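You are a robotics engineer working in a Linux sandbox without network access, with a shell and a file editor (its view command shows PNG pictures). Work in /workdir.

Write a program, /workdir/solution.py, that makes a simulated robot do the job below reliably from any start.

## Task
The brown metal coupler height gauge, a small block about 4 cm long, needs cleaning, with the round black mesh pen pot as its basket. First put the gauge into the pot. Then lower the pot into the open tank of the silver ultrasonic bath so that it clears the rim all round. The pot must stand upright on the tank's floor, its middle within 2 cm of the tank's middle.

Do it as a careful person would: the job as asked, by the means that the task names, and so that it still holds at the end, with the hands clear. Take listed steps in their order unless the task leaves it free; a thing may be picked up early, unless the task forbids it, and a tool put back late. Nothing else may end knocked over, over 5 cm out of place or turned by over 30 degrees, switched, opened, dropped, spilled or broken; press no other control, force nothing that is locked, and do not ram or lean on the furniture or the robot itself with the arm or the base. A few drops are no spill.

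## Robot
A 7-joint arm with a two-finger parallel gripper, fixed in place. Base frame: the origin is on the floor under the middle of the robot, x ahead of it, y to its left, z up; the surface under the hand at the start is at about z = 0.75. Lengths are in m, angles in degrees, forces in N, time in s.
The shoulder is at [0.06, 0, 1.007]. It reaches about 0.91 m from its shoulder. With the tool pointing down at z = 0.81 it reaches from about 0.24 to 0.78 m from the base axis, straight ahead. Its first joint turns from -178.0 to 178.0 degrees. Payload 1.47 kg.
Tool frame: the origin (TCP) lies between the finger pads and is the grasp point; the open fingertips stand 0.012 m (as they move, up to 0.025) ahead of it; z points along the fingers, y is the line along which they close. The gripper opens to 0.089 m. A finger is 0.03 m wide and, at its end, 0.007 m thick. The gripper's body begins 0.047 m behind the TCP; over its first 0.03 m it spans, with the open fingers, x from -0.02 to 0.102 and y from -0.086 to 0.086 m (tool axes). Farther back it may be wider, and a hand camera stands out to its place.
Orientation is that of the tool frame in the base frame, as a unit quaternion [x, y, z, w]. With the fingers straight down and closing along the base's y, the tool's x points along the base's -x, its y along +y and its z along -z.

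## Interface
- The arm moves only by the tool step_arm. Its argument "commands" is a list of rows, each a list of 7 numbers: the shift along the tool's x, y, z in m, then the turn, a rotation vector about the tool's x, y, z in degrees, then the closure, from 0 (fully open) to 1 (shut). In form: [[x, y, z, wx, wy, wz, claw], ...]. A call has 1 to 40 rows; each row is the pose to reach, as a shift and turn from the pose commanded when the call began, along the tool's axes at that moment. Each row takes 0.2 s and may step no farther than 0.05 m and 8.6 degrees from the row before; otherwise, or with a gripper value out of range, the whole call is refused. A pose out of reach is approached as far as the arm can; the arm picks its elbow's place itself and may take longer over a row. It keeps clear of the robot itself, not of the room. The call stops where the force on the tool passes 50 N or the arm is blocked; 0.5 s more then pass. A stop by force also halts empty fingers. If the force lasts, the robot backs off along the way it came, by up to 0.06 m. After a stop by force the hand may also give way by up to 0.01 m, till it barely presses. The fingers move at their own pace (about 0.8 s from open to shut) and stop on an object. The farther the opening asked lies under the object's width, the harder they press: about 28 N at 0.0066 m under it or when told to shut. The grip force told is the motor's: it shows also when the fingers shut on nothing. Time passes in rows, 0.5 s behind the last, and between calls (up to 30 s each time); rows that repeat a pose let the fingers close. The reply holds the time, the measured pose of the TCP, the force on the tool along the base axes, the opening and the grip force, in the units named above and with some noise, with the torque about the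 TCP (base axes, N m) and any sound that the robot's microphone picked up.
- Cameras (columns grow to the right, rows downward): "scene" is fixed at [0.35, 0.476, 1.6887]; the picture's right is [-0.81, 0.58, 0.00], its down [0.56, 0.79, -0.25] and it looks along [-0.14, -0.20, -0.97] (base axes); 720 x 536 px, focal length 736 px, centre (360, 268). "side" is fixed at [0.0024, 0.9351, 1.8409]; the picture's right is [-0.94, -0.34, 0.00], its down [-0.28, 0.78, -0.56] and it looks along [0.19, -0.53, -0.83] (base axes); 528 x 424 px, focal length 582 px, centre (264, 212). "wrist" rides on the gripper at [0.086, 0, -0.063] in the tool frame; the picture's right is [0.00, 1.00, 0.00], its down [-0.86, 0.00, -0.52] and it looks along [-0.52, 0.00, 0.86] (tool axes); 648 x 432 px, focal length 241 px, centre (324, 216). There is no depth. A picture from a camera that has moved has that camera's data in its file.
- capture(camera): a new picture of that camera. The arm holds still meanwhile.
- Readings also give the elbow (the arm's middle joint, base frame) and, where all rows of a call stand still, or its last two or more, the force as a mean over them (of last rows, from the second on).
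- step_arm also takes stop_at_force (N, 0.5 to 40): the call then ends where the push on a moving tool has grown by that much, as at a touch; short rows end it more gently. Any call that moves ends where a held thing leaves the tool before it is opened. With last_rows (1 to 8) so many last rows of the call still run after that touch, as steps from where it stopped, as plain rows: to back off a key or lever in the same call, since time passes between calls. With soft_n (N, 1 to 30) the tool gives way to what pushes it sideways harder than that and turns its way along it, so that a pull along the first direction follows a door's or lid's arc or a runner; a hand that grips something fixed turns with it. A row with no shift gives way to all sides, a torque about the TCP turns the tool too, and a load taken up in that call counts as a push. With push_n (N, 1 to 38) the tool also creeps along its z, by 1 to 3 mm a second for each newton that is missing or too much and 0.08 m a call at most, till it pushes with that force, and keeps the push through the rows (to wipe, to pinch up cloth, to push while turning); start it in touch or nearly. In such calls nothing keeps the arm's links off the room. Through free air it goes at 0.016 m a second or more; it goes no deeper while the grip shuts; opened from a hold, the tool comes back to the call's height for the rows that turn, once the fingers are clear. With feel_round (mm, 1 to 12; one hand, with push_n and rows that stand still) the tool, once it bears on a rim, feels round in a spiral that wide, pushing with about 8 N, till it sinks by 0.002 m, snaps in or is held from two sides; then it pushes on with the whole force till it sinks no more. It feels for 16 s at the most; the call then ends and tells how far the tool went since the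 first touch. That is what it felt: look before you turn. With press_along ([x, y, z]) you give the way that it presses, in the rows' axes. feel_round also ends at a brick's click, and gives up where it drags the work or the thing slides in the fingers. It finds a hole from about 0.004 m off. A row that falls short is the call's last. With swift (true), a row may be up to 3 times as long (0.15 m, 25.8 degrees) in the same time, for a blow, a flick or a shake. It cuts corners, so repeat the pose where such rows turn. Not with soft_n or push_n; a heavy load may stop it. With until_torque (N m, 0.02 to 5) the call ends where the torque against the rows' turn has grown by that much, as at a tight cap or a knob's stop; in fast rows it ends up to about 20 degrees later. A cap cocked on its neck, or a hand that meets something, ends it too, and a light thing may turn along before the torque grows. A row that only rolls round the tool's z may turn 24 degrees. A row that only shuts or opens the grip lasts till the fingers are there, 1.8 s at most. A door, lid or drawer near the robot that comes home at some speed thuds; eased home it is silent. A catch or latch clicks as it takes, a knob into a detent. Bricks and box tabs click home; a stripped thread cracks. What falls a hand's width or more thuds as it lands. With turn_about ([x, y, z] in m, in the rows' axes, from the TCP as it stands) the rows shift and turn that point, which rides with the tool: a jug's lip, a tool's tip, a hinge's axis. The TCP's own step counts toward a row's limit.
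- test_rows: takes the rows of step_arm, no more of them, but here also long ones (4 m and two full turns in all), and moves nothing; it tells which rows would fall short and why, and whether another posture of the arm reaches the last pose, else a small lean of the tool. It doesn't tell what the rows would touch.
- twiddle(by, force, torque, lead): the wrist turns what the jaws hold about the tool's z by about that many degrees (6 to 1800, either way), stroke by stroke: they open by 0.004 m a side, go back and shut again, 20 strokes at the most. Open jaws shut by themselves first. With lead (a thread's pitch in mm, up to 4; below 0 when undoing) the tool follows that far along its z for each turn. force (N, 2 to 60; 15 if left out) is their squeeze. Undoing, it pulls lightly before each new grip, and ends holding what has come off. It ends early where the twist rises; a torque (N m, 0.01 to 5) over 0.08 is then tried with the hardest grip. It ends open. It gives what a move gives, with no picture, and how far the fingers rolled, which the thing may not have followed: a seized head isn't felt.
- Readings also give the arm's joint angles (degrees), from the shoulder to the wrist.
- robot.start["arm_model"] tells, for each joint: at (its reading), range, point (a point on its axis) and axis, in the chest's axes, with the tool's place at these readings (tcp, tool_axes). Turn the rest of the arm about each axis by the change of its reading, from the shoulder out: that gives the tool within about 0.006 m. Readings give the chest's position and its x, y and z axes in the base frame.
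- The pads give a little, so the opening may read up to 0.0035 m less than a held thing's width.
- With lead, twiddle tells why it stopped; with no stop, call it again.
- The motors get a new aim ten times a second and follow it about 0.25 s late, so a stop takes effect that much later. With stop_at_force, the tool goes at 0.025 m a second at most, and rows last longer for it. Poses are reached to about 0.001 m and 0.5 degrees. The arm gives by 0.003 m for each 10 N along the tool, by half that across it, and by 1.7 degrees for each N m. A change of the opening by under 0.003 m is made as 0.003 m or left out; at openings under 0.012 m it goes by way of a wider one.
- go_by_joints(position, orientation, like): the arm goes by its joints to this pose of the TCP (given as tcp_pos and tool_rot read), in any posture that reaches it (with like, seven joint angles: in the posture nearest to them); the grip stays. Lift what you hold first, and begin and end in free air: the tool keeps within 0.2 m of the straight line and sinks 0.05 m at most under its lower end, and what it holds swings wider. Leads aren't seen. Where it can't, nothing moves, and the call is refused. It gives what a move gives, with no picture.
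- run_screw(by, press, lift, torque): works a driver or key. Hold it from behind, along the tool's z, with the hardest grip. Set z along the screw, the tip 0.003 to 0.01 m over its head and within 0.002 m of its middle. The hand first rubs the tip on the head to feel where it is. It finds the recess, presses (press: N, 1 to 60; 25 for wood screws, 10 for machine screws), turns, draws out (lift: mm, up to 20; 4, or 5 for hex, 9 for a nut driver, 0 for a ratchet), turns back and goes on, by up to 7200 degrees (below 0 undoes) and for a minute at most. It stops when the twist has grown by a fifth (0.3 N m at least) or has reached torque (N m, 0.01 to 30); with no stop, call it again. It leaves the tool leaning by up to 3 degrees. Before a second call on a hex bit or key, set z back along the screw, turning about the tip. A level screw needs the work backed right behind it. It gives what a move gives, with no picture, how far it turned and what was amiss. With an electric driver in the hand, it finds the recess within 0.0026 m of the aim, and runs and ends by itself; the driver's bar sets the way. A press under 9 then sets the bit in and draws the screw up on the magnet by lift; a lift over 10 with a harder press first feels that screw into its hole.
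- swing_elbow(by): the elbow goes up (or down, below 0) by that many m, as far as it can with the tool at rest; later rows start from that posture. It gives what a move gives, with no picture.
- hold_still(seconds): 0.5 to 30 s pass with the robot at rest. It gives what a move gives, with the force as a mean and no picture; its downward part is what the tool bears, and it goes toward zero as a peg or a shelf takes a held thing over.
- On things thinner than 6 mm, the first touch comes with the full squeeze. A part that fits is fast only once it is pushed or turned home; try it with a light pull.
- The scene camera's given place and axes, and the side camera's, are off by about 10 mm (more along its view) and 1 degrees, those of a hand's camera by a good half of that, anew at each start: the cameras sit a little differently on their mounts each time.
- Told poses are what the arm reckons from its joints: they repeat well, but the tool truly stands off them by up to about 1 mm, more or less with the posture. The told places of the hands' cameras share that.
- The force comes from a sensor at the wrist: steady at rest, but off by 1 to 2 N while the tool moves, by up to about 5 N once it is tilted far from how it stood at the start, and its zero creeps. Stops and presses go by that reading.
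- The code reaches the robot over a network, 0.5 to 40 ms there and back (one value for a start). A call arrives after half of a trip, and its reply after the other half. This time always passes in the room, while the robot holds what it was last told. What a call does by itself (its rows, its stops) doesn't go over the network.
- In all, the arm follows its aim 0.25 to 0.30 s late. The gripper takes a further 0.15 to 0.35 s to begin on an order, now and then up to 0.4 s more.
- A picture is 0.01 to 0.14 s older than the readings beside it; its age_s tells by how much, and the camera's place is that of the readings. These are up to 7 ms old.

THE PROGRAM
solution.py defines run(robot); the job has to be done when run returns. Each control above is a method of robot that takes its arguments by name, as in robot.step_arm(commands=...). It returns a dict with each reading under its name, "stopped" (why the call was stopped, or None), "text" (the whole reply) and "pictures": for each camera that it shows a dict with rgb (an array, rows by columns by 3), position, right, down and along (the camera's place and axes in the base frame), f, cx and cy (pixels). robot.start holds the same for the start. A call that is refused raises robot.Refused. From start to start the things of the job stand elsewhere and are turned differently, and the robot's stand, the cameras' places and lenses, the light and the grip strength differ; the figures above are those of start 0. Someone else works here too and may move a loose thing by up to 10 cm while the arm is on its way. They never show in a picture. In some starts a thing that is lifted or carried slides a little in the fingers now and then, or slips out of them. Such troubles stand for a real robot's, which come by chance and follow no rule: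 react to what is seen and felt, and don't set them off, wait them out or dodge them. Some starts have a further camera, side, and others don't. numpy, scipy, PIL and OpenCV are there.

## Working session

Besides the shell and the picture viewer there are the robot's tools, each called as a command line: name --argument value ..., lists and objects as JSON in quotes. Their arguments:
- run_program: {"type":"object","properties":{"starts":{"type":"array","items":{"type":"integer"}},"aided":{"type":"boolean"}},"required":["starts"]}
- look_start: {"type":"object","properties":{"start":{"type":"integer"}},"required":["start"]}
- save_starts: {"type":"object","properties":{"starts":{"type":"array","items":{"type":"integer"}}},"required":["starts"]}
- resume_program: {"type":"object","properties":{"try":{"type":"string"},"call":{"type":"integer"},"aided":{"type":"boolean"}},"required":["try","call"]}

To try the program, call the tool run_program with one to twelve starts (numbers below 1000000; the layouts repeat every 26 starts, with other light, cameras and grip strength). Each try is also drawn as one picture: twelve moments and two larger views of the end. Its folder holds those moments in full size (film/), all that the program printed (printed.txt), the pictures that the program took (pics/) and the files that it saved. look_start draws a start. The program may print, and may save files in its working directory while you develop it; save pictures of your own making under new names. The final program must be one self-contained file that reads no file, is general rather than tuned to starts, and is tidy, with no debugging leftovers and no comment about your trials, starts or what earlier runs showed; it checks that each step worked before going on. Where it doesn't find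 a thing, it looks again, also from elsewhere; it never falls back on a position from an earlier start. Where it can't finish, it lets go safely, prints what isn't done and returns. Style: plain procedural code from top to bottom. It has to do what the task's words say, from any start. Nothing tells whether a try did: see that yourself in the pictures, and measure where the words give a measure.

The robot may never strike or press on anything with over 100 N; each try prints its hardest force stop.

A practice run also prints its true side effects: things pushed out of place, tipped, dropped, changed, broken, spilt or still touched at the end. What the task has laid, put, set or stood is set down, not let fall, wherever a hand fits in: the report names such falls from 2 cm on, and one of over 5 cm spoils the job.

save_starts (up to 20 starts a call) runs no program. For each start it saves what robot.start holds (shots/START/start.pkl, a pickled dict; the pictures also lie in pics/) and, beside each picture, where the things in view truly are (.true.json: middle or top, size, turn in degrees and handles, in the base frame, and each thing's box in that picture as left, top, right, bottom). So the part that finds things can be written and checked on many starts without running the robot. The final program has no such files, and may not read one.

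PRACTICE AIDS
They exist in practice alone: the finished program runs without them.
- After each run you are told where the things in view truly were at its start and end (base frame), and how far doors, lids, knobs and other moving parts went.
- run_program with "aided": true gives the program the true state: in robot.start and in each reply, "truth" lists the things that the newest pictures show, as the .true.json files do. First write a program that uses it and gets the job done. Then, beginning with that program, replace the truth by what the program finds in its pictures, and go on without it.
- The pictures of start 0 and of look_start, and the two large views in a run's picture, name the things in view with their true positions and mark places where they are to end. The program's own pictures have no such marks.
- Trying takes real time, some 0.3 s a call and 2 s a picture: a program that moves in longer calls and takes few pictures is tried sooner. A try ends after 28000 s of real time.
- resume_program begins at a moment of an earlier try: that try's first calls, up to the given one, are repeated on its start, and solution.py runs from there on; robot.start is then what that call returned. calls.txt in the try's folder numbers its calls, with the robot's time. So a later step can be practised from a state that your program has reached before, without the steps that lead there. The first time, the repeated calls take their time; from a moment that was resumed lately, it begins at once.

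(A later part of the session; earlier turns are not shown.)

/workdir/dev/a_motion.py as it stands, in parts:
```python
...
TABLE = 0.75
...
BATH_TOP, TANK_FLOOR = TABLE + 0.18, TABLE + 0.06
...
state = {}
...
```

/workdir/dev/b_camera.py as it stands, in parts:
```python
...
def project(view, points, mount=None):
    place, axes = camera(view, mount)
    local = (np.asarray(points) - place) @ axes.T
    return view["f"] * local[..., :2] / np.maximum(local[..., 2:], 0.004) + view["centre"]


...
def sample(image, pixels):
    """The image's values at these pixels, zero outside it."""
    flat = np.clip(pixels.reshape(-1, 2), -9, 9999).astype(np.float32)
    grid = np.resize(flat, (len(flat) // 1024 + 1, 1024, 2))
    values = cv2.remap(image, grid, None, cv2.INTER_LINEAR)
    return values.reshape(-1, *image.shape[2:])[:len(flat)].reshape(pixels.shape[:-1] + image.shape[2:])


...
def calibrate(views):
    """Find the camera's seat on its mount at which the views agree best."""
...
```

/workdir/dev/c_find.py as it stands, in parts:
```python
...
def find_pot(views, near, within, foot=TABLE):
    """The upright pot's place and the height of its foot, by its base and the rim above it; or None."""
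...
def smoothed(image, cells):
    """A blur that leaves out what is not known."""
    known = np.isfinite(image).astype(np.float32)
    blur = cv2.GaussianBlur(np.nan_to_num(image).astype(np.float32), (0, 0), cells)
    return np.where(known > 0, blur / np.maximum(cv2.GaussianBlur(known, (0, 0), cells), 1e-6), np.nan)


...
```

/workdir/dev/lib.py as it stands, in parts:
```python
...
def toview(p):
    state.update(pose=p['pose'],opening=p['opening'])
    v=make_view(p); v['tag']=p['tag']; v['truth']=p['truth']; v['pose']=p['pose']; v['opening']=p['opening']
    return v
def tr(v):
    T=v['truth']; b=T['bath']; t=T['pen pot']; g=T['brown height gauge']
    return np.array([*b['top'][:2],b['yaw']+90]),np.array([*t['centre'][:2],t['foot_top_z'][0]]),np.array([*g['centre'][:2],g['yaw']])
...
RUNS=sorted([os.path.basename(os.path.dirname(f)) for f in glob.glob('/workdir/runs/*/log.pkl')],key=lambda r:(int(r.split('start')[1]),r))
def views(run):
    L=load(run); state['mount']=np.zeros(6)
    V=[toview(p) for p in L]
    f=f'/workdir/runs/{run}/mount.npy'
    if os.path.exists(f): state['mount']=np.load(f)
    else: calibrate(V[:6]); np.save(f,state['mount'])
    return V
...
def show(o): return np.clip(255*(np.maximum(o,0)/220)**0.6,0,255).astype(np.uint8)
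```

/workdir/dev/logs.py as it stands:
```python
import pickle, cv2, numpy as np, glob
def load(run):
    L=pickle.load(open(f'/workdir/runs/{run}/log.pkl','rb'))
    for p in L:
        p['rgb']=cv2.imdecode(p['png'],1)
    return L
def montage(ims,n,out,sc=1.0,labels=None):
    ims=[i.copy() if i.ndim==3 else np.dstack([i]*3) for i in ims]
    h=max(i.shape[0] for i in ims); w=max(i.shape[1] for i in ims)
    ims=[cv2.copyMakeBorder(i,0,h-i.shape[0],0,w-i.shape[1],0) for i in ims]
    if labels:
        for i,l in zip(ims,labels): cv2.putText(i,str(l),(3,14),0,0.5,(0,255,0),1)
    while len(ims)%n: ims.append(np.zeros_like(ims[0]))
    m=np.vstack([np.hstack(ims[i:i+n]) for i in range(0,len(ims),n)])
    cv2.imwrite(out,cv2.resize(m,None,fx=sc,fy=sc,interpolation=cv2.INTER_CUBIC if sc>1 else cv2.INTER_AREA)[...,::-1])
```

run_program --starts '[40,41,42,43,44,45,46,47,48,49,50,51]' --aided true

```text
start 40: the program ran to its end; ended at 150 s after 70 calls; force stops 0; side effects: none; picture: runs/023_start40/film.png
truly, at the start (base frame, m): brown height gauge middle [0.265, 0.559, 0.756], turned 114.0 degrees; pen pot middle [0.253, 0.376, 0.799], turned -168.0 degrees; bath top [0.447, 0.465, 0.81], turned -90.0 degrees; ultrasonic bath middle [0.447, 0.465, 0.84], turned -90.0 degrees; ultrasonic bath power button middle [0.357, 0.37, 0.776], slid to -0.0 (shut 0.0, open 0.002); ultrasonic bath timer knob middle [0.351, 0.431, 0.782], turned to 0.0 degrees (shut 0.0, open 270.0); flat wagon middle [0.16, 0.42, 0.772], turned -90.0 degrees; goods van middle [0.16, 0.57, 0.787], turned -90.0 degrees; wheelset middle [0.084, 0.465, 0.768], turned -59.0 degrees; wheelset middle [0.094, 0.524, 0.768], turned -102.0 degrees; wheelset middle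 [0.086, 0.542, 0.768], turned -86.0 degrees; wash bottle middle [0.479, 0.655, 0.855], turned 180.0 degrees
truly, at the end (base frame, m): brown height gauge middle [0.459, 0.477, 0.82], turned 20.0 degrees; pen pot middle [0.448, 0.466, 0.859], turned 105.0 degrees; bath top [0.447, 0.465, 0.81], turned -90.0 degrees; ultrasonic bath middle [0.447, 0.465, 0.84], turned -90.0 degrees; ultrasonic bath timer knob middle [0.351, 0.431, 0.782], turned to 0.0 degrees (shut 0.0, open 270.0); ultrasonic bath power button middle [0.357, 0.37, 0.776], slid to -0.0 (shut 0.0, open 0.002); ultrasonic bath plug middle [0.627, 0.59, 0.86], turned -90.0 degrees; wash bottle middle [0.479, 0.655, 0.855], turned 180.0 degrees; ultrasonic bath cord middle [0.589, 0.584, 0.774]; flat wagon middle [0.16, 0.42, 0.772], turned -90.0 degrees; goods van middle [0.16, 0.57, 0.787], turned -90.0 degrees; throttle cord middle [0.425, 0.741, 0.761]
truly, parts that move: ultrasonic bath power button slides from 0 (shut) to 2 (open) mm: -0 at the start, -0 to -0 on the way, -0 at the end; ultrasonic bath timer knob turns from 0 (shut) to 270 (open) degrees: 0 at the start, 0 to 0 on the way, 0 at the end; label printer power button slides from 0 (shut) to 2 (open) mm: -0 at the start, -0 to -0 on the way, -0 at the end; throttle power key slides from 0 (shut) to 2 (open) mm: -0 at the start, -0 to -0 on the way, -0 at the end; direction slider slides from 0 (shut) to 18 (open) mm: 18 at the start, 18 to 18 on the way, 18 at the end; flat wagon axle turns from 0 (shut) to 360 (open) degrees: -0 at the start, -0 to -0 on the way, -0 at the end; open wagon axle turns from 0 (shut) to 360 (open) degrees: -0 at the start, -0 to -0 on the way, -0 at the end
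Done: the gauge is in the pot, and the pot stands in the middle of the tank.

start 41: the program ran to its end; ended at 98 s after 48 calls; force stops 0; side effects: none; picture: runs/023_start41/film.png
truly, at the start (base frame, m): brown height gauge middle [0.327, 0.584, 0.756], turned -5.0 degrees; pen pot middle [0.247, 0.463, 0.799], turned 113.0 degrees; bath top [0.447, 0.465, 0.81], turned -90.0 degrees; ultrasonic bath power button middle [0.357, 0.37, 0.776], slid to -0.0 (shut 0.0, open 0.002); ultrasonic bath middle [0.447, 0.465, 0.84], turned -90.0 degrees
truly, at the end (base frame, m): brown height gauge middle [0.429, 0.467, 0.82], turned -14.0 degrees; pen pot middle [0.446, 0.465, 0.859], turned 112.0 degrees; bath top [0.447, 0.465, 0.81], turned -90.0 degrees; ultrasonic bath middle [0.447, 0.465, 0.84], turned -90.0 degrees; ultrasonic bath timer knob middle [0.351, 0.431, 0.782], turned to 0.0 degrees (shut 0.0, open 270.0); ultrasonic bath power button middle [0.357, 0.37, 0.776], slid to -0.0 (shut 0.0, open 0.002); ultrasonic bath plug middle [0.627, 0.59, 0.86], turned -90.0 degrees; wash bottle middle [0.479, 0.655, 0.855], turned 180.0 degrees; ultrasonic bath cord middle [0.589, 0.584, 0.774]; throttle plug middle [0.627, 0.7, 0.86], turned -90.0 degrees; flat wagon middle [0.16, 0.42, 0.772], turned -90.0 degrees; goods van middle [0.16, 0.57, 0.787], turned -90.0 degrees; throttle cord middle [0.425, 0.741, 0.761]
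truly, parts that move: ultrasonic bath power button slides from 0 (shut) to 2 (open) mm: -0 at the start, -0 to -0 on the way, -0 at the end; ultrasonic bath timer knob turns from 0 (shut) to 270 (open) degrees: 0 at the start, 0 to 0 on the way, 0 at the end; label printer power button slides from 0 (shut) to 2 (open) mm: -0 at the start, -0 to -0 on the way, -0 at the end; throttle power key slides from 0 (shut) to 2 (open) mm: -0 at the start, -0 to -0 on the way, -0 at the end; direction slider slides from 0 (shut) to 18 (open) mm: 18 at the start, 18 to 18 on the way, 18 at the end
Done: the gauge is in the pot, and the pot stands in the middle of the tank.

start 42: the program ran to its end; ended at 103 s after 49 calls; force stops 0; side effects: none; picture: runs/023_start42/film.png
truly, at the start (base frame, m): brown height gauge middle [0.32, 0.696, 0.756], turned 162.0 degrees; pen pot middle [0.273, 0.44, 0.799], turned -73.0 degrees; bath top [0.464, 0.496, 0.81], turned -100.0 degrees
truly, at the end (base frame, m): brown height gauge middle [0.463, 0.499, 0.82], turned -149.0 degrees; pen pot middle [0.463, 0.498, 0.859], turned -23.0 degrees; bath top [0.464, 0.496, 0.81], turned -100.0 degrees; ultrasonic bath middle [0.464, 0.496, 0.84], turned -100.0 degrees; ultrasonic bath timer knob middle [0.363, 0.479, 0.782], turned to 0.0 degrees (shut 0.0, open 270.0); ultrasonic bath plug middle [0.627, 0.64, 0.86], turned -90.0 degrees; ultrasonic bath cord middle [0.605, 0.618, 0.774]; wash bottle middle [0.479, 0.705, 0.855], turned 180.0 degrees; throttle plug middle [0.627, 0.75, 0.86], turned -90.0 degrees; flat wagon middle [0.16, 0.47, 0.772], turned -90.0 degrees; goods van middle [0.16, 0.62, 0.787], turned -90.0 degrees; throttle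 cord middle [0.425, 0.791, 0.761]
truly, parts that move: ultrasonic bath timer knob turns from 0 (shut) to 270 (open) degrees: 0 at the start, 0 to 0 on the way, 0 at the end; ultrasonic bath power button slides from 0 (shut) to 2 (open) mm: -0 at the start, -0 to -0 on the way, -0 at the end; throttle power key slides from 0 (shut) to 2 (open) mm: -0 at the start, -0 to -0 on the way, -0 at the end; label printer power button slides from 0 (shut) to 2 (open) mm: -0 at the start, -0 to -0 on the way, -0 at the end; direction slider slides from 0 (shut) to 18 (open) mm: 18 at the start, 18 to 18 on the way, 18 at the end
Done: the gauge is in the pot, and the pot stands in the middle of the tank.

start 43: the program ran to its end; ended at 179 s after 82 calls; force stops 0; side effects: none; picture: runs/023_start43/film.png
truly, at the start (base frame, m): brown height gauge middle [0.207, 0.583, 0.756], turned -7.0 degrees; pen pot middle [0.237, 0.501, 0.799], turned -155.0 degrees; bath top [0.397, 0.465, 0.81], turned -90.0 degrees; ultrasonic bath middle [0.397, 0.465, 0.84], turned -90.0 degrees; ultrasonic bath power button middle [0.307, 0.37, 0.776], slid to -0.0 (shut 0.0, open 0.002); ultrasonic bath timer knob middle [0.301, 0.431, 0.782], turned to 0.0 degrees (shut 0.0, open 270.0)
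truly, at the end (base frame, m): brown height gauge middle [0.393, 0.469, 0.82], turned 1.0 degrees; pen pot middle [0.396, 0.466, 0.859], turned -145.0 degrees; bath top [0.397, 0.465, 0.81], turned -90.0 degrees; ultrasonic bath middle [0.397, 0.465, 0.84], turned -90.0 degrees; ultrasonic bath timer knob middle [0.301, 0.431, 0.782], turned to 0.0 degrees (shut 0.0, open 270.0); ultrasonic bath power button middle [0.307, 0.37, 0.776], slid to -0.0 (shut 0.0, open 0.002); ultrasonic bath plug middle [0.577, 0.59, 0.86], turned -90.0 degrees; wash bottle middle [0.429, 0.655, 0.855], turned 180.0 degrees; ultrasonic bath cord middle [0.539, 0.584, 0.774]; throttle plug middle [0.577, 0.7, 0.86], turned -90.0 degrees; flat wagon middle [0.11, 0.42, 0.772], turned -90.0 degrees; goods van middle [0.11, 0.57, 0.787], turned -90.0 degrees; throttle cord middle [0.375, 0.741, 0.761]
truly, parts that move: ultrasonic bath power button slides from 0 (shut) to 2 (open) mm: -0 at the start, -0 to -0 on the way, -0 at the end; ultrasonic bath timer knob turns from 0 (shut) to 270 (open) degrees: 0 at the start, 0 to 0 on the way, 0 at the end; label printer power button slides from 0 (shut) to 2 (open) mm: -0 at the start, -0 to -0 on the way, -0 at the end; throttle power key slides from 0 (shut) to 2 (open) mm: -0 at the start, -0 to -0 on the way, -0 at the end; direction slider slides from 0 (shut) to 18 (open) mm: 18 at the start, 18 to 18 on the way, 18 at the end; flat wagon axle turns from 0 (shut) to 360 (open) degrees: -0 at the start, -0 to -0 on the way, -0 at the end
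Done: the gauge is in the pot, and the pot stands in the middle of the tank.

start 44: the program ran to its end; ended at 160 s after 78 calls; force stops 0; side effects: none; picture: runs/023_start44/film.png
truly, at the start (base frame, m): brown height gauge middle [0.221, 0.6, 0.756], turned 64.0 degrees; pen pot middle [0.245, 0.51, 0.799], turned 162.0 degrees; bath top [0.426, 0.421, 0.81], turned -93.0 degrees; goods van middle [0.11, 0.57, 0.787], turned -90.0 degrees; flat wagon middle [0.11, 0.42, 0.772], turned -90.0 degrees; wheelset middle [0.044, 0.524, 0.768], turned -102.0 degrees; wheelset middle [0.034, 0.465, 0.768], turned -59.0 degrees; ultrasonic bath timer knob middle [0.328, 0.393, 0.782], turned to 0.0 degrees (shut 0.0, open 270.0); wheelset middle [0.036, 0.542, 0.768], turned -86.0 degrees; ultrasonic bath middle [0.426, 0.421, 0.84], turned -93.0 degrees; ultrasonic bath power button middle [0.33, 0.332, 0.776], slid to -0.0 (shut 0.0, open 0.002)
truly, at the end (base frame, m): brown height gauge middle [0.426, 0.422, 0.82], turned 115.0 degrees; pen pot middle [0.429, 0.422, 0.859], turned -149.0 degrees; bath top [0.426, 0.421, 0.81], turned -93.0 degrees; ultrasonic bath middle [0.426, 0.421, 0.84], turned -93.0 degrees; ultrasonic bath timer knob middle [0.328, 0.393, 0.782], turned to 0.0 degrees (shut 0.0, open 270.0); ultrasonic bath power button middle [0.33, 0.332, 0.776], slid to -0.0 (shut 0.0, open 0.002); ultrasonic bath plug middle [0.577, 0.59, 0.86], turned -90.0 degrees; ultrasonic bath cord middle [0.556, 0.559, 0.774]; wash bottle middle [0.429, 0.655, 0.855], turned 180.0 degrees; flat wagon middle [0.11, 0.42, 0.772], turned -90.0 degrees; goods van middle [0.11, 0.57, 0.787], turned -90.0 degrees
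truly, parts that move: ultrasonic bath timer knob turns from 0 (shut) to 270 (open) degrees: 0 at the start, 0 to 0 on the way, 0 at the end; ultrasonic bath power button slides from 0 (shut) to 2 (open) mm: -0 at the start, -0 to -0 on the way, -0 at the end; label printer power button slides from 0 (shut) to 2 (open) mm: -0 at the start, -0 to -0 on the way, -0 at the end; throttle power key slides from 0 (shut) to 2 (open) mm: -0 at the start, -0 to -0 on the way, -0 at the end; direction slider slides from 0 (shut) to 18 (open) mm: 18 at the start, 18 to 18 on the way, 18 at the end; speed knob turns from 0 (shut) to 270 (open) degrees: 0 at the start, 0 to 0 on the way, 0 at the end; goods van axle turns from 0 (shut) to 360 (open) degrees: -0 at the start, -0 to -0 on the way, -0 at the end; open wagon axle turns from 0 (shut) to 360 (open) degrees: -0 at the start, -0 to -0 on the way, -0 at the end
Done: the gauge is in the pot, and the pot stands in the middle of the tank.

start 45: the program ran to its end; ended at 145 s after 72 calls; force stops 0; side effects: none; picture: runs/023_start45/film.png
truly, at the start (base frame, m): brown height gauge middle [0.242, 0.583, 0.756], turned 88.0 degrees; pen pot middle [0.202, 0.498, 0.799], turned 113.0 degrees; bath top [0.397, 0.465, 0.81], turned -90.0 degrees
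truly, at the end (base frame, m): brown height gauge middle [0.395, 0.464, 0.82], turned 173.0 degrees; pen pot middle [0.397, 0.464, 0.859], turned -171.0 degrees; bath top [0.397, 0.465, 0.81], turned -90.0 degrees; ultrasonic bath middle [0.397, 0.465, 0.84], turned -90.0 degrees; ultrasonic bath timer knob middle [0.301, 0.431, 0.782], turned to 0.0 degrees (shut 0.0, open 270.0); ultrasonic bath plug middle [0.577, 0.59, 0.86], turned -90.0 degrees; wash bottle middle [0.429, 0.655, 0.855], turned 180.0 degrees; ultrasonic bath cord middle [0.539, 0.584, 0.774]; throttle plug middle [0.577, 0.7, 0.86], turned -90.0 degrees; flat wagon middle [0.11, 0.42, 0.772], turned -90.0 degrees; goods van middle [0.11, 0.57, 0.787], turned -90.0 degrees; throttle cord middle [0.375, 0.741, 0.761]
truly, parts that move: ultrasonic bath timer knob turns from 0 (shut) to 270 (open) degrees: 0 at the start, 0 to 0 on the way, 0 at the end; ultrasonic bath power button slides from 0 (shut) to 2 (open) mm: -0 at the start, -0 to -0 on the way, -0 at the end; label printer power button slides from 0 (shut) to 2 (open) mm: -0 at the start, -0 to -0 on the way, -0 at the end; throttle power key slides from 0 (shut) to 2 (open) mm: -0 at the start, -0 to -0 on the way, -0 at the end; direction slider slides from 0 (shut) to 18 (open) mm: 18 at the start, 18 to 18 on the way, 18 at the end; speed knob turns from 0 (shut) to 270 (open) degrees: 0 at the start, 0 to 0 on the way, 0 at the end; goods van axle turns from 0 (shut) to 360 (open) degrees: -0 at the start, -0 to -0 on the way, -0 at the end; goods van axle turns from 0 (shut) to 360 (open) degrees: -0 at the start, -0 to -0 on the way, -0 at the end
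slip at [0.236, 0.578, 0.839, -90.407, 9.575, 0.128] ['put_gauge_in_pot']
Done: the gauge is in the pot, and the pot stands in the middle of the tank.

start 46: the program ran to its end; ended at 93 s after 46 calls; force stops 0; side effects: none; picture: runs/023_start46/film.png
truly, at the start (base frame, m): brown height gauge middle [0.244, 0.649, 0.756], turned 27.0 degrees; pen pot middle [0.266, 0.455, 0.799], turned 122.0 degrees; bath top [0.447, 0.465, 0.81], turned -90.0 degrees; ultrasonic bath middle [0.447, 0.465, 0.84], turned -90.0 degrees; ultrasonic bath timer knob middle [0.351, 0.431, 0.782], turned to 0.0 degrees (shut 0.0, open 270.0); ultrasonic bath power button middle [0.357, 0.371, 0.776], slid to -0.0 (shut 0.0, open 0.002); flat wagon middle [0.16, 0.42, 0.772], turned -90.0 degrees; wash bottle middle [0.479, 0.655, 0.855], turned 180.0 degrees; ultrasonic bath plug middle [0.627, 0.59, 0.86], turned -90.0 degrees; goods van middle [0.16, 0.57, 0.787], turned -90.0 degrees; wheelset middle [0.084, 0.465, 0.768], turned -59.0 degrees; wheelset middle [0.094, 0.524, 0.768], turned -102.0 degrees
truly, at the end (base frame, m): brown height gauge middle [0.447, 0.465, 0.82], turned 131.0 degrees; pen pot middle [0.448, 0.465, 0.859], turned 172.0 degrees; bath top [0.447, 0.465, 0.81], turned -90.0 degrees; ultrasonic bath middle [0.447, 0.465, 0.84], turned -90.0 degrees; ultrasonic bath timer knob middle [0.351, 0.431, 0.782], turned to 0.0 degrees (shut 0.0, open 270.0); ultrasonic bath power button middle [0.357, 0.371, 0.776], slid to -0.0 (shut 0.0, open 0.002); ultrasonic bath plug middle [0.627, 0.59, 0.86], turned -90.0 degrees; wash bottle middle [0.479, 0.655, 0.855], turned 180.0 degrees; ultrasonic bath cord middle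 [0.589, 0.584, 0.774]; throttle plug middle [0.627, 0.7, 0.86], turned -90.0 degrees; flat wagon middle [0.16, 0.42, 0.772], turned -90.0 degrees; goods van middle [0.16, 0.57, 0.787], turned -90.0 degrees; throttle cord middle [0.424, 0.741, 0.761]
truly, parts that move: ultrasonic bath timer knob turns from 0 (shut) to 270 (open) degrees: 0 at the start, 0 to 0 on the way, 0 at the end; ultrasonic bath power button slides from 0 (shut) to 2 (open) mm: -0 at the start, -0 to -0 on the way, -0 at the end; label printer power button slides from 0 (shut) to 2 (open) mm: -0 at the start, -0 to -0 on the way, -0 at the end; throttle power key slides from 0 (shut) to 2 (open) mm: -0 at the start, -0 to -0 on the way, -0 at the end; direction slider slides from 0 (shut) to 18 (open) mm: 18 at the start, 18 to 18 on the way, 18 at the end; speed knob turns from 0 (shut) to 270 (open) degrees: 0 at the start, 0 to 0 on the way, 0 at the end; flat wagon axle turns from 0 (shut) to 360 (open) degrees: -0 at the start, -0 to -0 on the way, -0 at the end; flat wagon axle turns from 0 (shut) to 360 (open) degrees: -0 at the start, -0 to -0 on the way, -0 at the end
Done: the gauge is in the pot, and the pot stands in the middle of the tank.

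start 47: the program ran to its end; ended at 428 s after 209 calls; force stops 0; side effects: none; picture: runs/023_start47/film.png
truly, at the start (base frame, m): brown height gauge middle [0.3, 0.693, 0.756], turned -169.0 degrees; pen pot middle [0.326, 0.423, 0.799], turned 170.0 degrees; bath top [0.497, 0.515, 0.81], turned -90.0 degrees
truly, at the end (base frame, m): brown height gauge middle [0.497, 0.518, 0.82], turned -57.0 degrees; pen pot middle [0.496, 0.514, 0.859], turned -149.0 degrees; bath top [0.497, 0.515, 0.81], turned -90.0 degrees; ultrasonic bath middle [0.497, 0.515, 0.84], turned -90.0 degrees; ultrasonic bath timer knob middle [0.401, 0.481, 0.782], turned to 0.0 degrees (shut 0.0, open 270.0); ultrasonic bath power button middle [0.407, 0.42, 0.776], slid to -0.0 (shut 0.0, open 0.002); ultrasonic bath plug middle [0.677, 0.64, 0.86], turned -90.0 degrees; wash bottle middle [0.529, 0.705, 0.855], turned 180.0 degrees; ultrasonic bath cord middle [0.639, 0.634, 0.774]; throttle plug middle [0.677, 0.75, 0.86], turned -90.0 degrees; flat wagon middle [0.21, 0.47, 0.772], turned -90.0 degrees; goods van middle [0.21, 0.62, 0.787], turned -90.0 degrees; throttle cord middle [0.475, 0.791, 0.761]; wheelset middle [0.134, 0.515, 0.768], turned -59.0 degrees
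truly, parts that move: ultrasonic bath timer knob turns from 0 (shut) to 270 (open) degrees: 0 at the start, 0 to 0 on the way, 0 at the end; ultrasonic bath power button slides from 0 (shut) to 2 (open) mm: -0 at the start, -0 to -0 on the way, -0 at the end; throttle power key slides from 0 (shut) to 2 (open) mm: -0 at the start, -0 to -0 on the way, -0 at the end; direction slider slides from 0 (shut) to 18 (open) mm: 18 at the start, 18 to 18 on the way, 18 at the end; label printer power button slides from 0 (shut) to 2 (open) mm: -0 at the start, -0 to -0 on the way, -0 at the end; speed knob turns from 0 (shut) to 270 (open) degrees: 0 at the start, 0 to 0 on the way, 0 at the end; flat wagon axle turns from 0 (shut) to 360 (open) degrees: -0 at the start, -0 to -0 on the way, -0 at the end; open wagon axle turns from 0 (shut) to 360 (open) degrees: -0 at the start, -0 to -0 on the way, -0 at the end
slip at [0.303, 0.691, 0.882, -167.928, -0.393, 6.989] ['put_gauge_in_pot']
slip at [0.366, 0.653, 0.853, -46.868, 15.494, -1.83] ['put_gauge_in_pot']
slip at [0.364, 0.661, 0.849, -44.892, 15.621, -1.351] ['put_gauge_in_pot']
slip at [0.366, 0.667, 0.862, -46.504, 15.595, -0.694] ['put_gauge_in_pot']
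slip at [0.336, 0.511, 0.912, -91.216, 3.669, 1.988] ['put_gauge_in_pot']
slip at [0.33, 0.544, 0.856, -95.923, 4.755, -0.652] ['put_gauge_in_pot']
Done: the gauge is in the pot, and the pot stands in the middle of the tank.

start 48: the program ran to its end; ended at 93 s after 46 calls; force stops 0; side effects: none; picture: runs/023_start48/film.png
truly, at the start (base frame, m): brown height gauge middle [0.373, 0.657, 0.756], turned 64.0 degrees; pen pot middle [0.284, 0.553, 0.799], turned -147.0 degrees; bath top [0.472, 0.417, 0.81], turned -84.0 degrees; ultrasonic bath power button middle [0.393, 0.313, 0.776], slid to -0.0 (shut 0.0, open 0.002); ultrasonic bath timer knob middle [0.38, 0.373, 0.782], turned to 0.0 degrees (shut 0.0, open 270.0); flat wagon middle [0.16, 0.42, 0.772], turned -90.0 degrees; ultrasonic bath middle [0.472, 0.417, 0.84], turned -84.0 degrees; wheelset middle [0.084, 0.465, 0.768], turned -59.0 degrees; goods van middle [0.16, 0.57, 0.787], turned -90.0 degrees; wheelset middle [0.094, 0.524, 0.768], turned -102.0 degrees; wheelset middle [0.086, 0.542, 0.768], turned -86.0 degrees
truly, at the end (base frame, m): brown height gauge middle [0.485, 0.42, 0.82], turned -173.0 degrees; pen pot middle [0.472, 0.418, 0.859], turned -8.0 degrees; bath top [0.472, 0.417, 0.81], turned -84.0 degrees; ultrasonic bath middle [0.472, 0.417, 0.84], turned -84.0 degrees; ultrasonic bath timer knob middle [0.38, 0.373, 0.782], turned to 0.0 degrees (shut 0.0, open 270.0); ultrasonic bath power button middle [0.393, 0.313, 0.776], slid to -0.0 (shut 0.0, open 0.002); ultrasonic bath plug middle [0.627, 0.59, 0.86], turned -90.0 degrees; ultrasonic bath cord middle [0.593, 0.565, 0.774]; wash bottle middle [0.479, 0.655, 0.855], turned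 180.0 degrees; throttle plug middle [0.627, 0.7, 0.86], turned -90.0 degrees; flat wagon middle [0.16, 0.42, 0.772], turned -90.0 degrees; goods van middle [0.16, 0.57, 0.787], turned -90.0 degrees
truly, parts that move: ultrasonic bath power button slides from 0 (shut) to 2 (open) mm: -0 at the start, -0 to -0 on the way, -0 at the end; ultrasonic bath timer knob turns from 0 (shut) to 270 (open) degrees: 0 at the start, 0 to 0 on the way, 0 at the end; label printer power button slides from 0 (shut) to 2 (open) mm: -0 at the start, -0 to -0 on the way, -0 at the end; throttle power key slides from 0 (shut) to 2 (open) mm: -0 at the start, -0 to -0 on the way, -0 at the end; direction slider slides from 0 (shut) to 18 (open) mm: 18 at the start, 18 to 18 on the way, 18 at the end; speed knob turns from 0 (shut) to 270 (open) degrees: 0 at the start, 0 to 0 on the way, 0 at the end; open wagon axle turns from 0 (shut) to 360 (open) degrees: -0 at the start, -0 to -0 on the way, -0 at the end
Done: the gauge is in the pot, and the pot stands in the middle of the tank.

start 49: the program ran to its end; ended at 631 s after 272 calls; force stops 0; side effects: none; picture: runs/023_start49/film.png
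truly, at the start (base frame, m): brown height gauge middle [0.319, 0.559, 0.756], turned -104.0 degrees; pen pot middle [0.25, 0.47, 0.799], turned 69.0 degrees; bath top [0.447, 0.465, 0.81], turned -90.0 degrees; ultrasonic bath middle [0.447, 0.465, 0.84], turned -90.0 degrees; ultrasonic bath power button middle [0.357, 0.37, 0.776], slid to -0.0 (shut 0.0, open 0.002); ultrasonic bath timer knob middle [0.351, 0.431, 0.782], turned to 0.0 degrees (shut 0.0, open 270.0)
truly, at the end (base frame, m): brown height gauge middle [0.457, 0.484, 0.82], turned -27.0 degrees; pen pot middle [0.446, 0.465, 0.859], turned 175.0 degrees; bath top [0.447, 0.465, 0.81], turned -90.0 degrees; ultrasonic bath middle [0.447, 0.465, 0.84], turned -90.0 degrees; ultrasonic bath timer knob middle [0.351, 0.431, 0.782], turned to 0.0 degrees (shut 0.0, open 270.0); ultrasonic bath power button middle [0.357, 0.37, 0.776], slid to -0.0 (shut 0.0, open 0.002); ultrasonic bath plug middle [0.627, 0.59, 0.86], turned -90.0 degrees; wash bottle middle [0.479, 0.655, 0.855], turned 180.0 degrees; ultrasonic bath cord middle [0.589, 0.584, 0.774]; throttle plug middle [0.627, 0.7, 0.86], turned -90.0 degrees; flat wagon middle [0.16, 0.42, 0.772], turned -90.0 degrees; goods van middle [0.16, 0.575, 0.787], turned -90.0 degrees; throttle cord middle [0.425, 0.741, 0.761]
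truly, parts that move: ultrasonic bath power button slides from 0 (shut) to 2 (open) mm: -0 at the start, -0 to -0 on the way, -0 at the end; ultrasonic bath timer knob turns from 0 (shut) to 270 (open) degrees: 0 at the start, 0 to 0 on the way, 0 at the end; label printer power button slides from 0 (shut) to 2 (open) mm: -0 at the start, -0 to -0 on the way, -0 at the end; throttle power key slides from 0 (shut) to 2 (open) mm: -0 at the start, -0 to -0 on the way, -0 at the end; direction slider slides from 0 (shut) to 18 (open) mm: 18 at the start, 18 to 18 on the way, 18 at the end; speed knob turns from 0 (shut) to 270 (open) degrees: 0 at the start, 0 to 0 on the way, 0 at the end
slip at [0.259, 0.677, 0.921, -70.05, 0.64, 2.909] ['lower_pot_into_tank']
slip at [0.242, 0.676, 0.952, -140.592, 0.807, 2.846] ['lower_pot_into_tank']
slip at [0.322, 0.64, 0.912, -23.635, 9.036, -3.884] ['stand_pot_up']
slip at [0.26, 0.592, 0.859, -267.367, 7.447, 34.081] ['stand_pot_up']
slip at [0.237, 0.587, 0.906, -264.419, 4.248, 32.708] ['stand_pot_up']
Done: the gauge is in the pot, and the pot stands in the middle of the tank.

start 50: the program ran to its end; ended at 427 s after 200 calls; force stops 0; side effects: none; picture: runs/023_start50/film.png
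truly, at the start (base frame, m): brown height gauge middle [0.344, 0.626, 0.756], turned -30.0 degrees; pen pot middle [0.342, 0.51, 0.799], turned -18.0 degrees; bath top [0.497, 0.515, 0.81], turned -90.0 degrees; ultrasonic bath middle [0.497, 0.515, 0.84], turned -90.0 degrees; ultrasonic bath timer knob middle [0.401, 0.481, 0.782], turned to 0.0 degrees (shut 0.0, open 270.0); flat wagon middle [0.21, 0.47, 0.772], turned -90.0 degrees
truly, at the end (base frame, m): brown height gauge middle [0.486, 0.497, 0.821], turned 165.0 degrees; pen pot middle [0.496, 0.515, 0.859], turned 48.0 degrees; bath top [0.497, 0.515, 0.81], turned -90.0 degrees; ultrasonic bath middle [0.497, 0.515, 0.84], turned -90.0 degrees; ultrasonic bath timer knob middle [0.401, 0.481, 0.782], turned to 0.0 degrees (shut 0.0, open 270.0); wash bottle middle [0.529, 0.705, 0.855], turned 180.0 degrees; ultrasonic bath plug middle [0.677, 0.64, 0.86], turned -90.0 degrees; flat wagon middle [0.21, 0.47, 0.772], turned -90.0 degrees; goods van middle [0.21, 0.62, 0.787], turned -90.0 degrees; ultrasonic bath cord middle [0.639, 0.634, 0.774]; wheelset middle [0.134, 0.515, 0.768], turned -59.0 degrees; wheelset middle [0.144, 0.574, 0.768], turned -102.0 degrees; throttle cord middle [0.475, 0.791, 0.761]; wheelset middle [0.136, 0.592, 0.768], turned -86.0 degrees
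truly, parts that move: ultrasonic bath timer knob turns from 0 (shut) to 270 (open) degrees: 0 at the start, 0 to 0 on the way, 0 at the end; ultrasonic bath power button slides from 0 (shut) to 2 (open) mm: -0 at the start, -0 to -0 on the way, -0 at the end; throttle power key slides from 0 (shut) to 2 (open) mm: -0 at the start, -0 to -0 on the way, -0 at the end; direction slider slides from 0 (shut) to 18 (open) mm: 18 at the start, 18 to 18 on the way, 18 at the end; label printer power button slides from 0 (shut) to 2 (open) mm: -0 at the start, -0 to -0 on the way, -0 at the end; speed knob turns from 0 (shut) to 270 (open) degrees: 0 at the start, 0 to 0 on the way, 0 at the end
slip at [0.339, 0.628, 0.855, -28.88, 5.237, -2.651] ['put_gauge_in_pot']
slip at [0.34, 0.518, 0.894, -1.604, -0.34, 0.234] ['put_gauge_in_pot']
Not done: the gauge is not in the pot in the tank; the gauge was not found.

start 51: the program ran to its end; ended at 99 s after 47 calls; force stops 0; side effects: none; picture: runs/023_start51/film.png
truly, at the start (base frame, m): brown height gauge middle [0.333, 0.58, 0.756], turned -155.0 degrees; pen pot middle [0.304, 0.367, 0.799], turned -163.0 degrees; bath top [0.497, 0.465, 0.81], turned -90.0 degrees; ultrasonic bath power button middle [0.407, 0.37, 0.776], slid to -0.0 (shut 0.0, open 0.002); ultrasonic bath timer knob middle [0.401, 0.431, 0.782], turned to 0.0 degrees (shut 0.0, open 270.0); ultrasonic bath middle [0.497, 0.465, 0.84], turned -90.0 degrees; flat wagon middle [0.21, 0.42, 0.772], turned -90.0 degrees
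truly, at the end (base frame, m): brown height gauge middle [0.502, 0.466, 0.82], turned -145.0 degrees; pen pot middle [0.498, 0.466, 0.859], turned -162.0 degrees; bath top [0.497, 0.465, 0.81], turned -90.0 degrees; ultrasonic bath middle [0.497, 0.465, 0.84], turned -90.0 degrees; ultrasonic bath timer knob middle [0.401, 0.431, 0.782], turned to 0.0 degrees (shut 0.0, open 270.0); ultrasonic bath power button middle [0.407, 0.37, 0.776], slid to -0.0 (shut 0.0, open 0.002); ultrasonic bath plug middle [0.677, 0.59, 0.86], turned -90.0 degrees; wash bottle middle [0.529, 0.655, 0.855], turned 180.0 degrees; ultrasonic bath cord middle [0.639, 0.584, 0.774]; throttle plug middle [0.677, 0.7, 0.86], turned -90.0 degrees; flat wagon middle [0.21, 0.42, 0.772], turned -90.0 degrees; goods van middle [0.21, 0.57, 0.787], turned -90.0 degrees; throttle cord middle [0.475, 0.741, 0.761]
truly, parts that move: ultrasonic bath power button slides from 0 (shut) to 2 (open) mm: -0 at the start, -0 to -0 on the way, -0 at the end; ultrasonic bath timer knob turns from 0 (shut) to 270 (open) degrees: 0 at the start, 0 to 0 on the way, 0 at the end; throttle power key slides from 0 (shut) to 2 (open) mm: -0 at the start, -0 to -0 on the way, -0 at the end; direction slider slides from 0 (shut) to 18 (open) mm: 18 at the start, 18 to 18 on the way, 18 at the end; label printer power button slides from 0 (shut) to 2 (open) mm: -0 at the start, -0 to -0 on the way, -0 at the end
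Done: the gauge is in the pot, and the pot stands in the middle of the tank.
```

```bash
cd /workdir && grep -E "truth|grip True|STOP|holds|^locate|SHORT|find_gauge" runs/023_start50/trace.txt | sed -e 's/| t\([0-9]*\) .* F \([0-9.]*\).*/t\1 F\2/; s/stopped in row/row/; s/the commanded pose is now the measured one//' | cut -c1-120 | uniq; echo; grep -E "grip True|STOP|fallen|SHORT|free_spot|narrow_grip|fetching|aside" runs/023_start49/trace.txt | sed -e 's/| t\([0-9]*\) .* F \([0-9.]*\).*/t\1 F\2/; s/stopped in row/row/; s/the commanded pose is now the measured one//; s/the force on the tool changed by as much as was asked; the commanded pose now lie//' | cut -c1-120
```

```text
  find_gauge [0.34, 0.628, -29.0] t19 F0.1
locate True t19 F0.1
      truth g [0.344, 0.626, 0.756] -30.0 0 p [0.342, 0.51, 0.799] 0
pot_holds_gauge False t30 F0.1
      truth g [0.344, 0.626, 0.756] -30.0 0 p [0.342, 0.51, 0.799] 0
      grip True t50 F9.7
   STOP row 5: the held thing left the tool;  [0.339, 0.628, 0.855, -28.88, 5.237, -2.651] [0.2, -0.1, 0.0]
      truth g [0.336, 0.633, 0.756] -29.0 0 p [0.342, 0.51, 0.799] 0
pot_holds_gauge False t57 F22.5
  find_gauge [0.334, 0.633, -29.0] t79 F0.1
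locate True t79 F0.1
      truth g [0.336, 0.633, 0.756] -29.0 0 p [0.342, 0.51, 0.799] 0
      grip True t107 F9.2
   STOP row 15: the held thing left the tool;  [0.34, 0.518, 0.894, -1.604, -0.34, 0.234] [0.0, 0.2, -0.1]
      truth g [0.342, 0.569, 0.757] 87.0 125 p [0.342, 0.51, 0.799] 0
pot_holds_gauge False t116 F22.6
  find_gauge [0.338, 0.568, 80.0] t140 F0.2
locate True t140 F0.2
      truth g [0.342, 0.569, 0.757] 87.0 125 p [0.342, 0.51, 0.799] 0
        grip True t164 F11.3
   STOP row 9: the force on the tool changed by as much as was asked; the commanded pose now lies [0.307, 0.424, 0.836, 
  find_gauge [0.338, 0.567, 80.0] t194 F0.1
locate True t194 F0.1
      truth g [0.342, 0.569, 0.757] 87.0 125 p [0.308, 0.423, 0.799] 0
pot_holds_gauge False t204 F0.1
      truth g [0.342, 0.569, 0.757] 87.0 125 p [0.308, 0.423, 0.799] 0
      grip True t220 F11.9
      truth g [0.311, 0.426, 0.869] 81.0 104 p [0.308, 0.423, 0.799] 0
      truth g [0.288, 0.425, 0.761] 98.0 125 p [0.308, 0.423, 0.799] 0
pot_holds_gauge True t235 F0.1
      truth g [0.288, 0.425, 0.761] 98.0 125 p [0.308, 0.423, 0.799] 0
      grip True t247 F11.9
      truth g [0.492, 0.503, 0.973] 165.0 120 p [0.498, 0.518, 1.013] 6
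   STOP row 10: the force on the tool changed by as much as was asked; the commanded pose now lie [0.496, 0.515, 0.896, 
      truth g [0.486, 0.497, 0.821] 165.0 125 p [0.496, 0.515, 0.859] 0
pot_holds_gauge False t268 F0.0
  find_gauge None t290 F0.1
      truth g [0.486, 0.497, 0.821] 165.0 125 p [0.496, 0.515, 0.859] 0
  find_gauge None t329 F0.0
      truth g [0.486, 0.497, 0.821] 165.0 125 p [0.496, 0.515, 0.859] 0
  find_gauge None t369 F0.1
      truth g [0.486, 0.497, 0.821] 165.0 125 p [0.496, 0.515, 0.859] 0
  find_gauge None t410 F0.0
      truth g [0.486, 0.497, 0.821] 165.0 125 p [0.496, 0.515, 0.859] 0
locate False t424 F0.0

  narrow_grip ([0.314, 0.562, 0.784, -118.5, 17.377, 11.047],-0.006) t31 F0.0
  fetching_grip ([0.317, 0.563, 0.778, -0.5, 14.999, -0.131],0.003) t31 F0.0
        grip True t48 F12.0
    free_spot [0.258, 0.676, 0.835, -20.25, 0.0, 0.0] t48 F12.0
   STOP row 8: s [0.258, 0.676, 0.84, -20.507, -0.154, -0.205] [0.4, 0.3, -0.2]
  move_pot_aside None t58 F0.0
  narrow_grip ([0.313, 0.561, 0.784, -120.0, 17.66, 10.588],-0.004) t91 F0.2
  fetching_grip ([0.316, 0.562, 0.778, -2.0, 14.991, -0.523],0.009) t91 F0.2
      grip True t111 F9.6
  free_spot [0.244, 0.52, 0.778, -2.0, 14.991, -0.523] t111 F9.6
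   STOP row 10:  [0.244, 0.52, 0.778, -1.964, 14.808, -0.598] [0.3, 0.0, 0.9]
  narrow_grip ([0.246, 0.522, 0.781, -104.0, 1.452, 5.822],0.022) t146 F0.1
      grip True t170 F9.5
      grip True t198 F11.9
   STOP row 5: the held thing left the tool;  [0.259, 0.677, 0.921, -70.05, 0.64, 2.909] [0.5, 0.2, -0.2]
      grip True t247 F12.0
   STOP row 7: the held thing left the tool;  [0.242, 0.676, 0.952, -140.592, 0.807, 2.846] [0.8, 0.3, -0.1]
  find_fallen_pot [0.323, 0.641, -24.0] t276 F0.0
  fallen_grip ([0.322, 0.641, 0.794, -24.0, 9.135, -4.067],0.009) t276 F0.0
    grip True t306 F12.0
  free_spot [0.258, 0.641, 0.794, -90.25, -0.044, -10.0] t306 F12.0
   STOP row 7: the held thing left the tool;  [0.322, 0.64, 0.912, -23.635, 9.036, -3.884] [0.9, -0.3, -0.3]
  find_fallen_pot [0.32, 0.637, -28.0] t331 F0.0
  fallen_grip ([0.319, 0.637, 0.794, -28.0, 8.829, -4.695],0.011) t331 F0.0
    grip True t361 F11.0
  free_spot [0.258, 0.629, 0.794, -90.25, -0.044, -10.0] t361 F11.0
   STOP row 9: s [0.258, 0.629, 0.797, -90.569, 0.114, -9.736] [0.9, 0.1, -1.1]
  find_fallen_pot [0.26, 0.628, -90.0] t398 F0.0
  fallen_grip ([0.26, 0.592, 0.793, -267.346, 7.622, 34.117],0.012) t398 F0.0
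    grip True t427 F12.2
  free_spot [0.243, 0.629, 0.835, -191.333, 54.908, -11.005] t427 F12.2
   STOP row 5: the held thing left the tool;  [0.26, 0.592, 0.859, -267.367, 7.447, 34.081] [0.7, 0.1, 0.5]
  find_fallen_pot [0.263, 0.623, -92.0] t463 F0.1
  fallen_grip ([0.263, 0.623, 0.794, -92.0, 0.0, 0.0],0.015) t463 F0.1
    grip True t490 F10.1
  free_spot [0.247, 0.628, 0.794, -90.25, -15.0, 0.065] t490 F10.1
   STOP row 9: s [0.247, 0.628, 0.797, -90.163, -14.873, 0.102] [0.9, -0.4, 0.0]
  find_fallen_pot [0.236, 0.622, -88.0] t522 F0.1
  fallen_grip ([0.237, 0.586, 0.793, -266.675, 2.622, 34.142],0.017) t522 F0.1
    grip True t550 F9.4
  free_spot [0.231, 0.617, 0.835, -195.667, 53.92, -15.122] t550 F9.4
   STOP row 9: the held thing left the tool;  [0.237, 0.587, 0.906, -264.419, 4.248, 32.708] [0.7, -0.2, -0.2]
      grip True t608 F11.9
   STOP row 10:  [0.446, 0.465, 0.895, 0.115, 0.344, -0.114] [0.9, -0.1, 0.2]
```

```bash
cd /workdir && cat > dev/t_h.py <<'E'
exec(open('/workdir/dev/lib.py').read())
V=[v for v in views('023_start50') if v['tag']=='look_into_pot']
ims=[]
for v in V[-2:]:
    b,p,g=tr(v); px=project(v,p[None]+[0,0,0.008])[0].astype(int)
    im=v['rgb'][px[1]-70:px[1]+70,px[0]-70:px[0]+70]
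    ims+=[cv2.resize(x,None,fx=2.2,fy=2.2,interpolation=cv2.INTER_CUBIC) for x in (im.astype(np.uint8),show(im*3))]
    print(v['truth']['brown height gauge'])
montage(ims,4,'m.png')
E
python dev/t_h.py
```

```text
{'name': 'brown height gauge', 'centre': [0.486, 0.497, 0.821], 'size': [0.037, 0.022, 0.013], 'yaw': 165.0, 'tilt': 125, 'foot_top_z': [0.808, 0.835]}
{'name': 'brown height gauge', 'centre': [0.486, 0.497, 0.821], 'size': [0.037, 0.022, 0.013], 'yaw': 165.0, 'tilt': 125, 'foot_top_z': [0.808, 0.835]}
```

View /workdir/m.png

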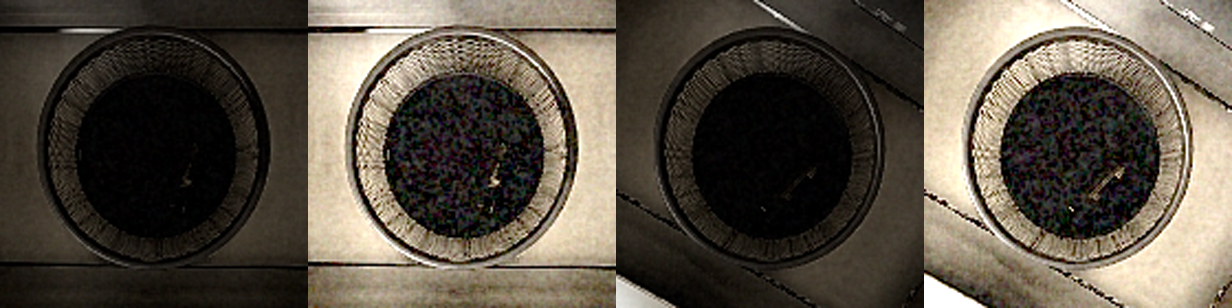

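```bash
cd /workdir && cat > dev/t_h2.py <<'E'
exec(open('/workdir/dev/lib.py').read())
rows=[]
for run in RUNS:
    if run[:3] not in ('010','011','013','020','021','022','023'): continue
    L=load(run); state['mount']=np.zeros(6)
    f=f'/workdir/runs/{run}/mount.npy'
    if os.path.exists(f): state['mount']=np.load(f)
    else: calibrate([toview(p) for p in L[:6]]); np.save(f,state['mount'])
    for p in L:
        if p['tag']!='look_into_pot' or 'brown height gauge' not in p['truth'] or 'bath' not in p['truth']: continue
        v=toview(p); b,q,g=tr(v); q[2]=TANK_FLOOR if q[2]>0.79 else TABLE
        pot=find_pot([v],q,0.012,q[2])
        if pot is None: continue
        axis=np.arange(-0.032,0.0325,0.001); floor=np.stack(np.meshgrid(axis,axis,[0.008]),-1)[:,:,0]
        c=sample(v['rgb'],project(v,floor+pot)); c[np.linalg.norm(floor[...,:2],axis=-1)>0.031]=np.nan
        rows.append((run,q[2]>0.79,np.linalg.norm(g[:2]-q[:2])<0.035,v['truth']['brown height gauge'].get('tilt'),c))
pickle.dump(rows,open('/workdir/dev/floors.pkl','wb'))
E
python dev/t_h2.py; cat > dev/t_h3.py <<'E'
exec(open('/workdir/dev/lib.py').read())
rows=pickle.load(open('/workdir/dev/floors.pkl','rb'))
def a(c):
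    r,g,b=smoothed(c,2.5).transpose(2,0,1); u,w=np.nanpercentile((r-b)/(r+15),[30,95]); return w-u
def l(c):
    r,g,b=smoothed(c,1.5).transpose(2,0,1); u,w=np.nanpercentile(r+g,[30,98]); return (w-u)/(u+30)
def m(c):
    r,g,b=smoothed(c,1.5).transpose(2,0,1); u,w=np.nanpercentile(r+g-b,[30,98]); return (w-u)/(u+15)
for f in (a,l,m):
    print(f.__name__)
    for tank in (0,1):
        for has in (0,1):
            x=sorted((round(float(f(r[4])),3),r[0][4:].replace('start',''),r[3]) for r in rows if r[1]==tank and r[2]==has)
            if x: print(' tank',tank,'has',has,len(x),x[:5] if has else x[-4:],'med',x[len(x)//2][0])
E
python dev/t_h3.py
```

```text
a
 tank 0 has 0 70 [(0.037, '34', 0), (0.037, '34', 0), (0.038, '50', 125), (0.04, '50', 125)] med 0.025
 tank 0 has 1 46 [(0.097, '50', 125), (0.176, '42', 0), (0.182, '30', 0), (0.182, '31', 0), (0.188, '36', 0)] med 0.218
 tank 1 has 1 39 [(0.056, '50', 125), (0.061, '50', 125), (0.063, '50', 125), (0.064, '50', 125), (0.094, '50', 125)] med 0.194
l
 tank 0 has 0 70 [(0.214, '26', 0), (0.214, '37', 0), (0.214, '45', 0), (0.223, '49', 0)] med 0.182
 tank 0 has 1 46 [(0.628, '50', 125), (0.726, '49', 0), (0.766, '49', 0), (0.777, '29', 0), (0.784, '47', 0)] med 0.937
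 tank 1 has 1 39 [(0.169, '50', 125), (0.182, '50', 125), (0.241, '50', 125), (0.26, '50', 125), (0.384, '50', 125)] med 0.828
m
 tank 0 has 0 70 [(0.2, '27', 0), (0.2, '45', 0), (0.201, '37', 0), (0.205, '49', 0)] med 0.163
 tank 0 has 1 46 [(0.657, '50', 125), (0.892, '49', 0), (0.954, '39', 0), (0.968, '29', 0), (1.001, '39', 0)] med 1.111
 tank 1 has 1 39 [(0.24, '50', 125), (0.293, '50', 125), (0.328, '50', 125), (0.377, '50', 125), (0.54, '50', 125)] med 1.214
```

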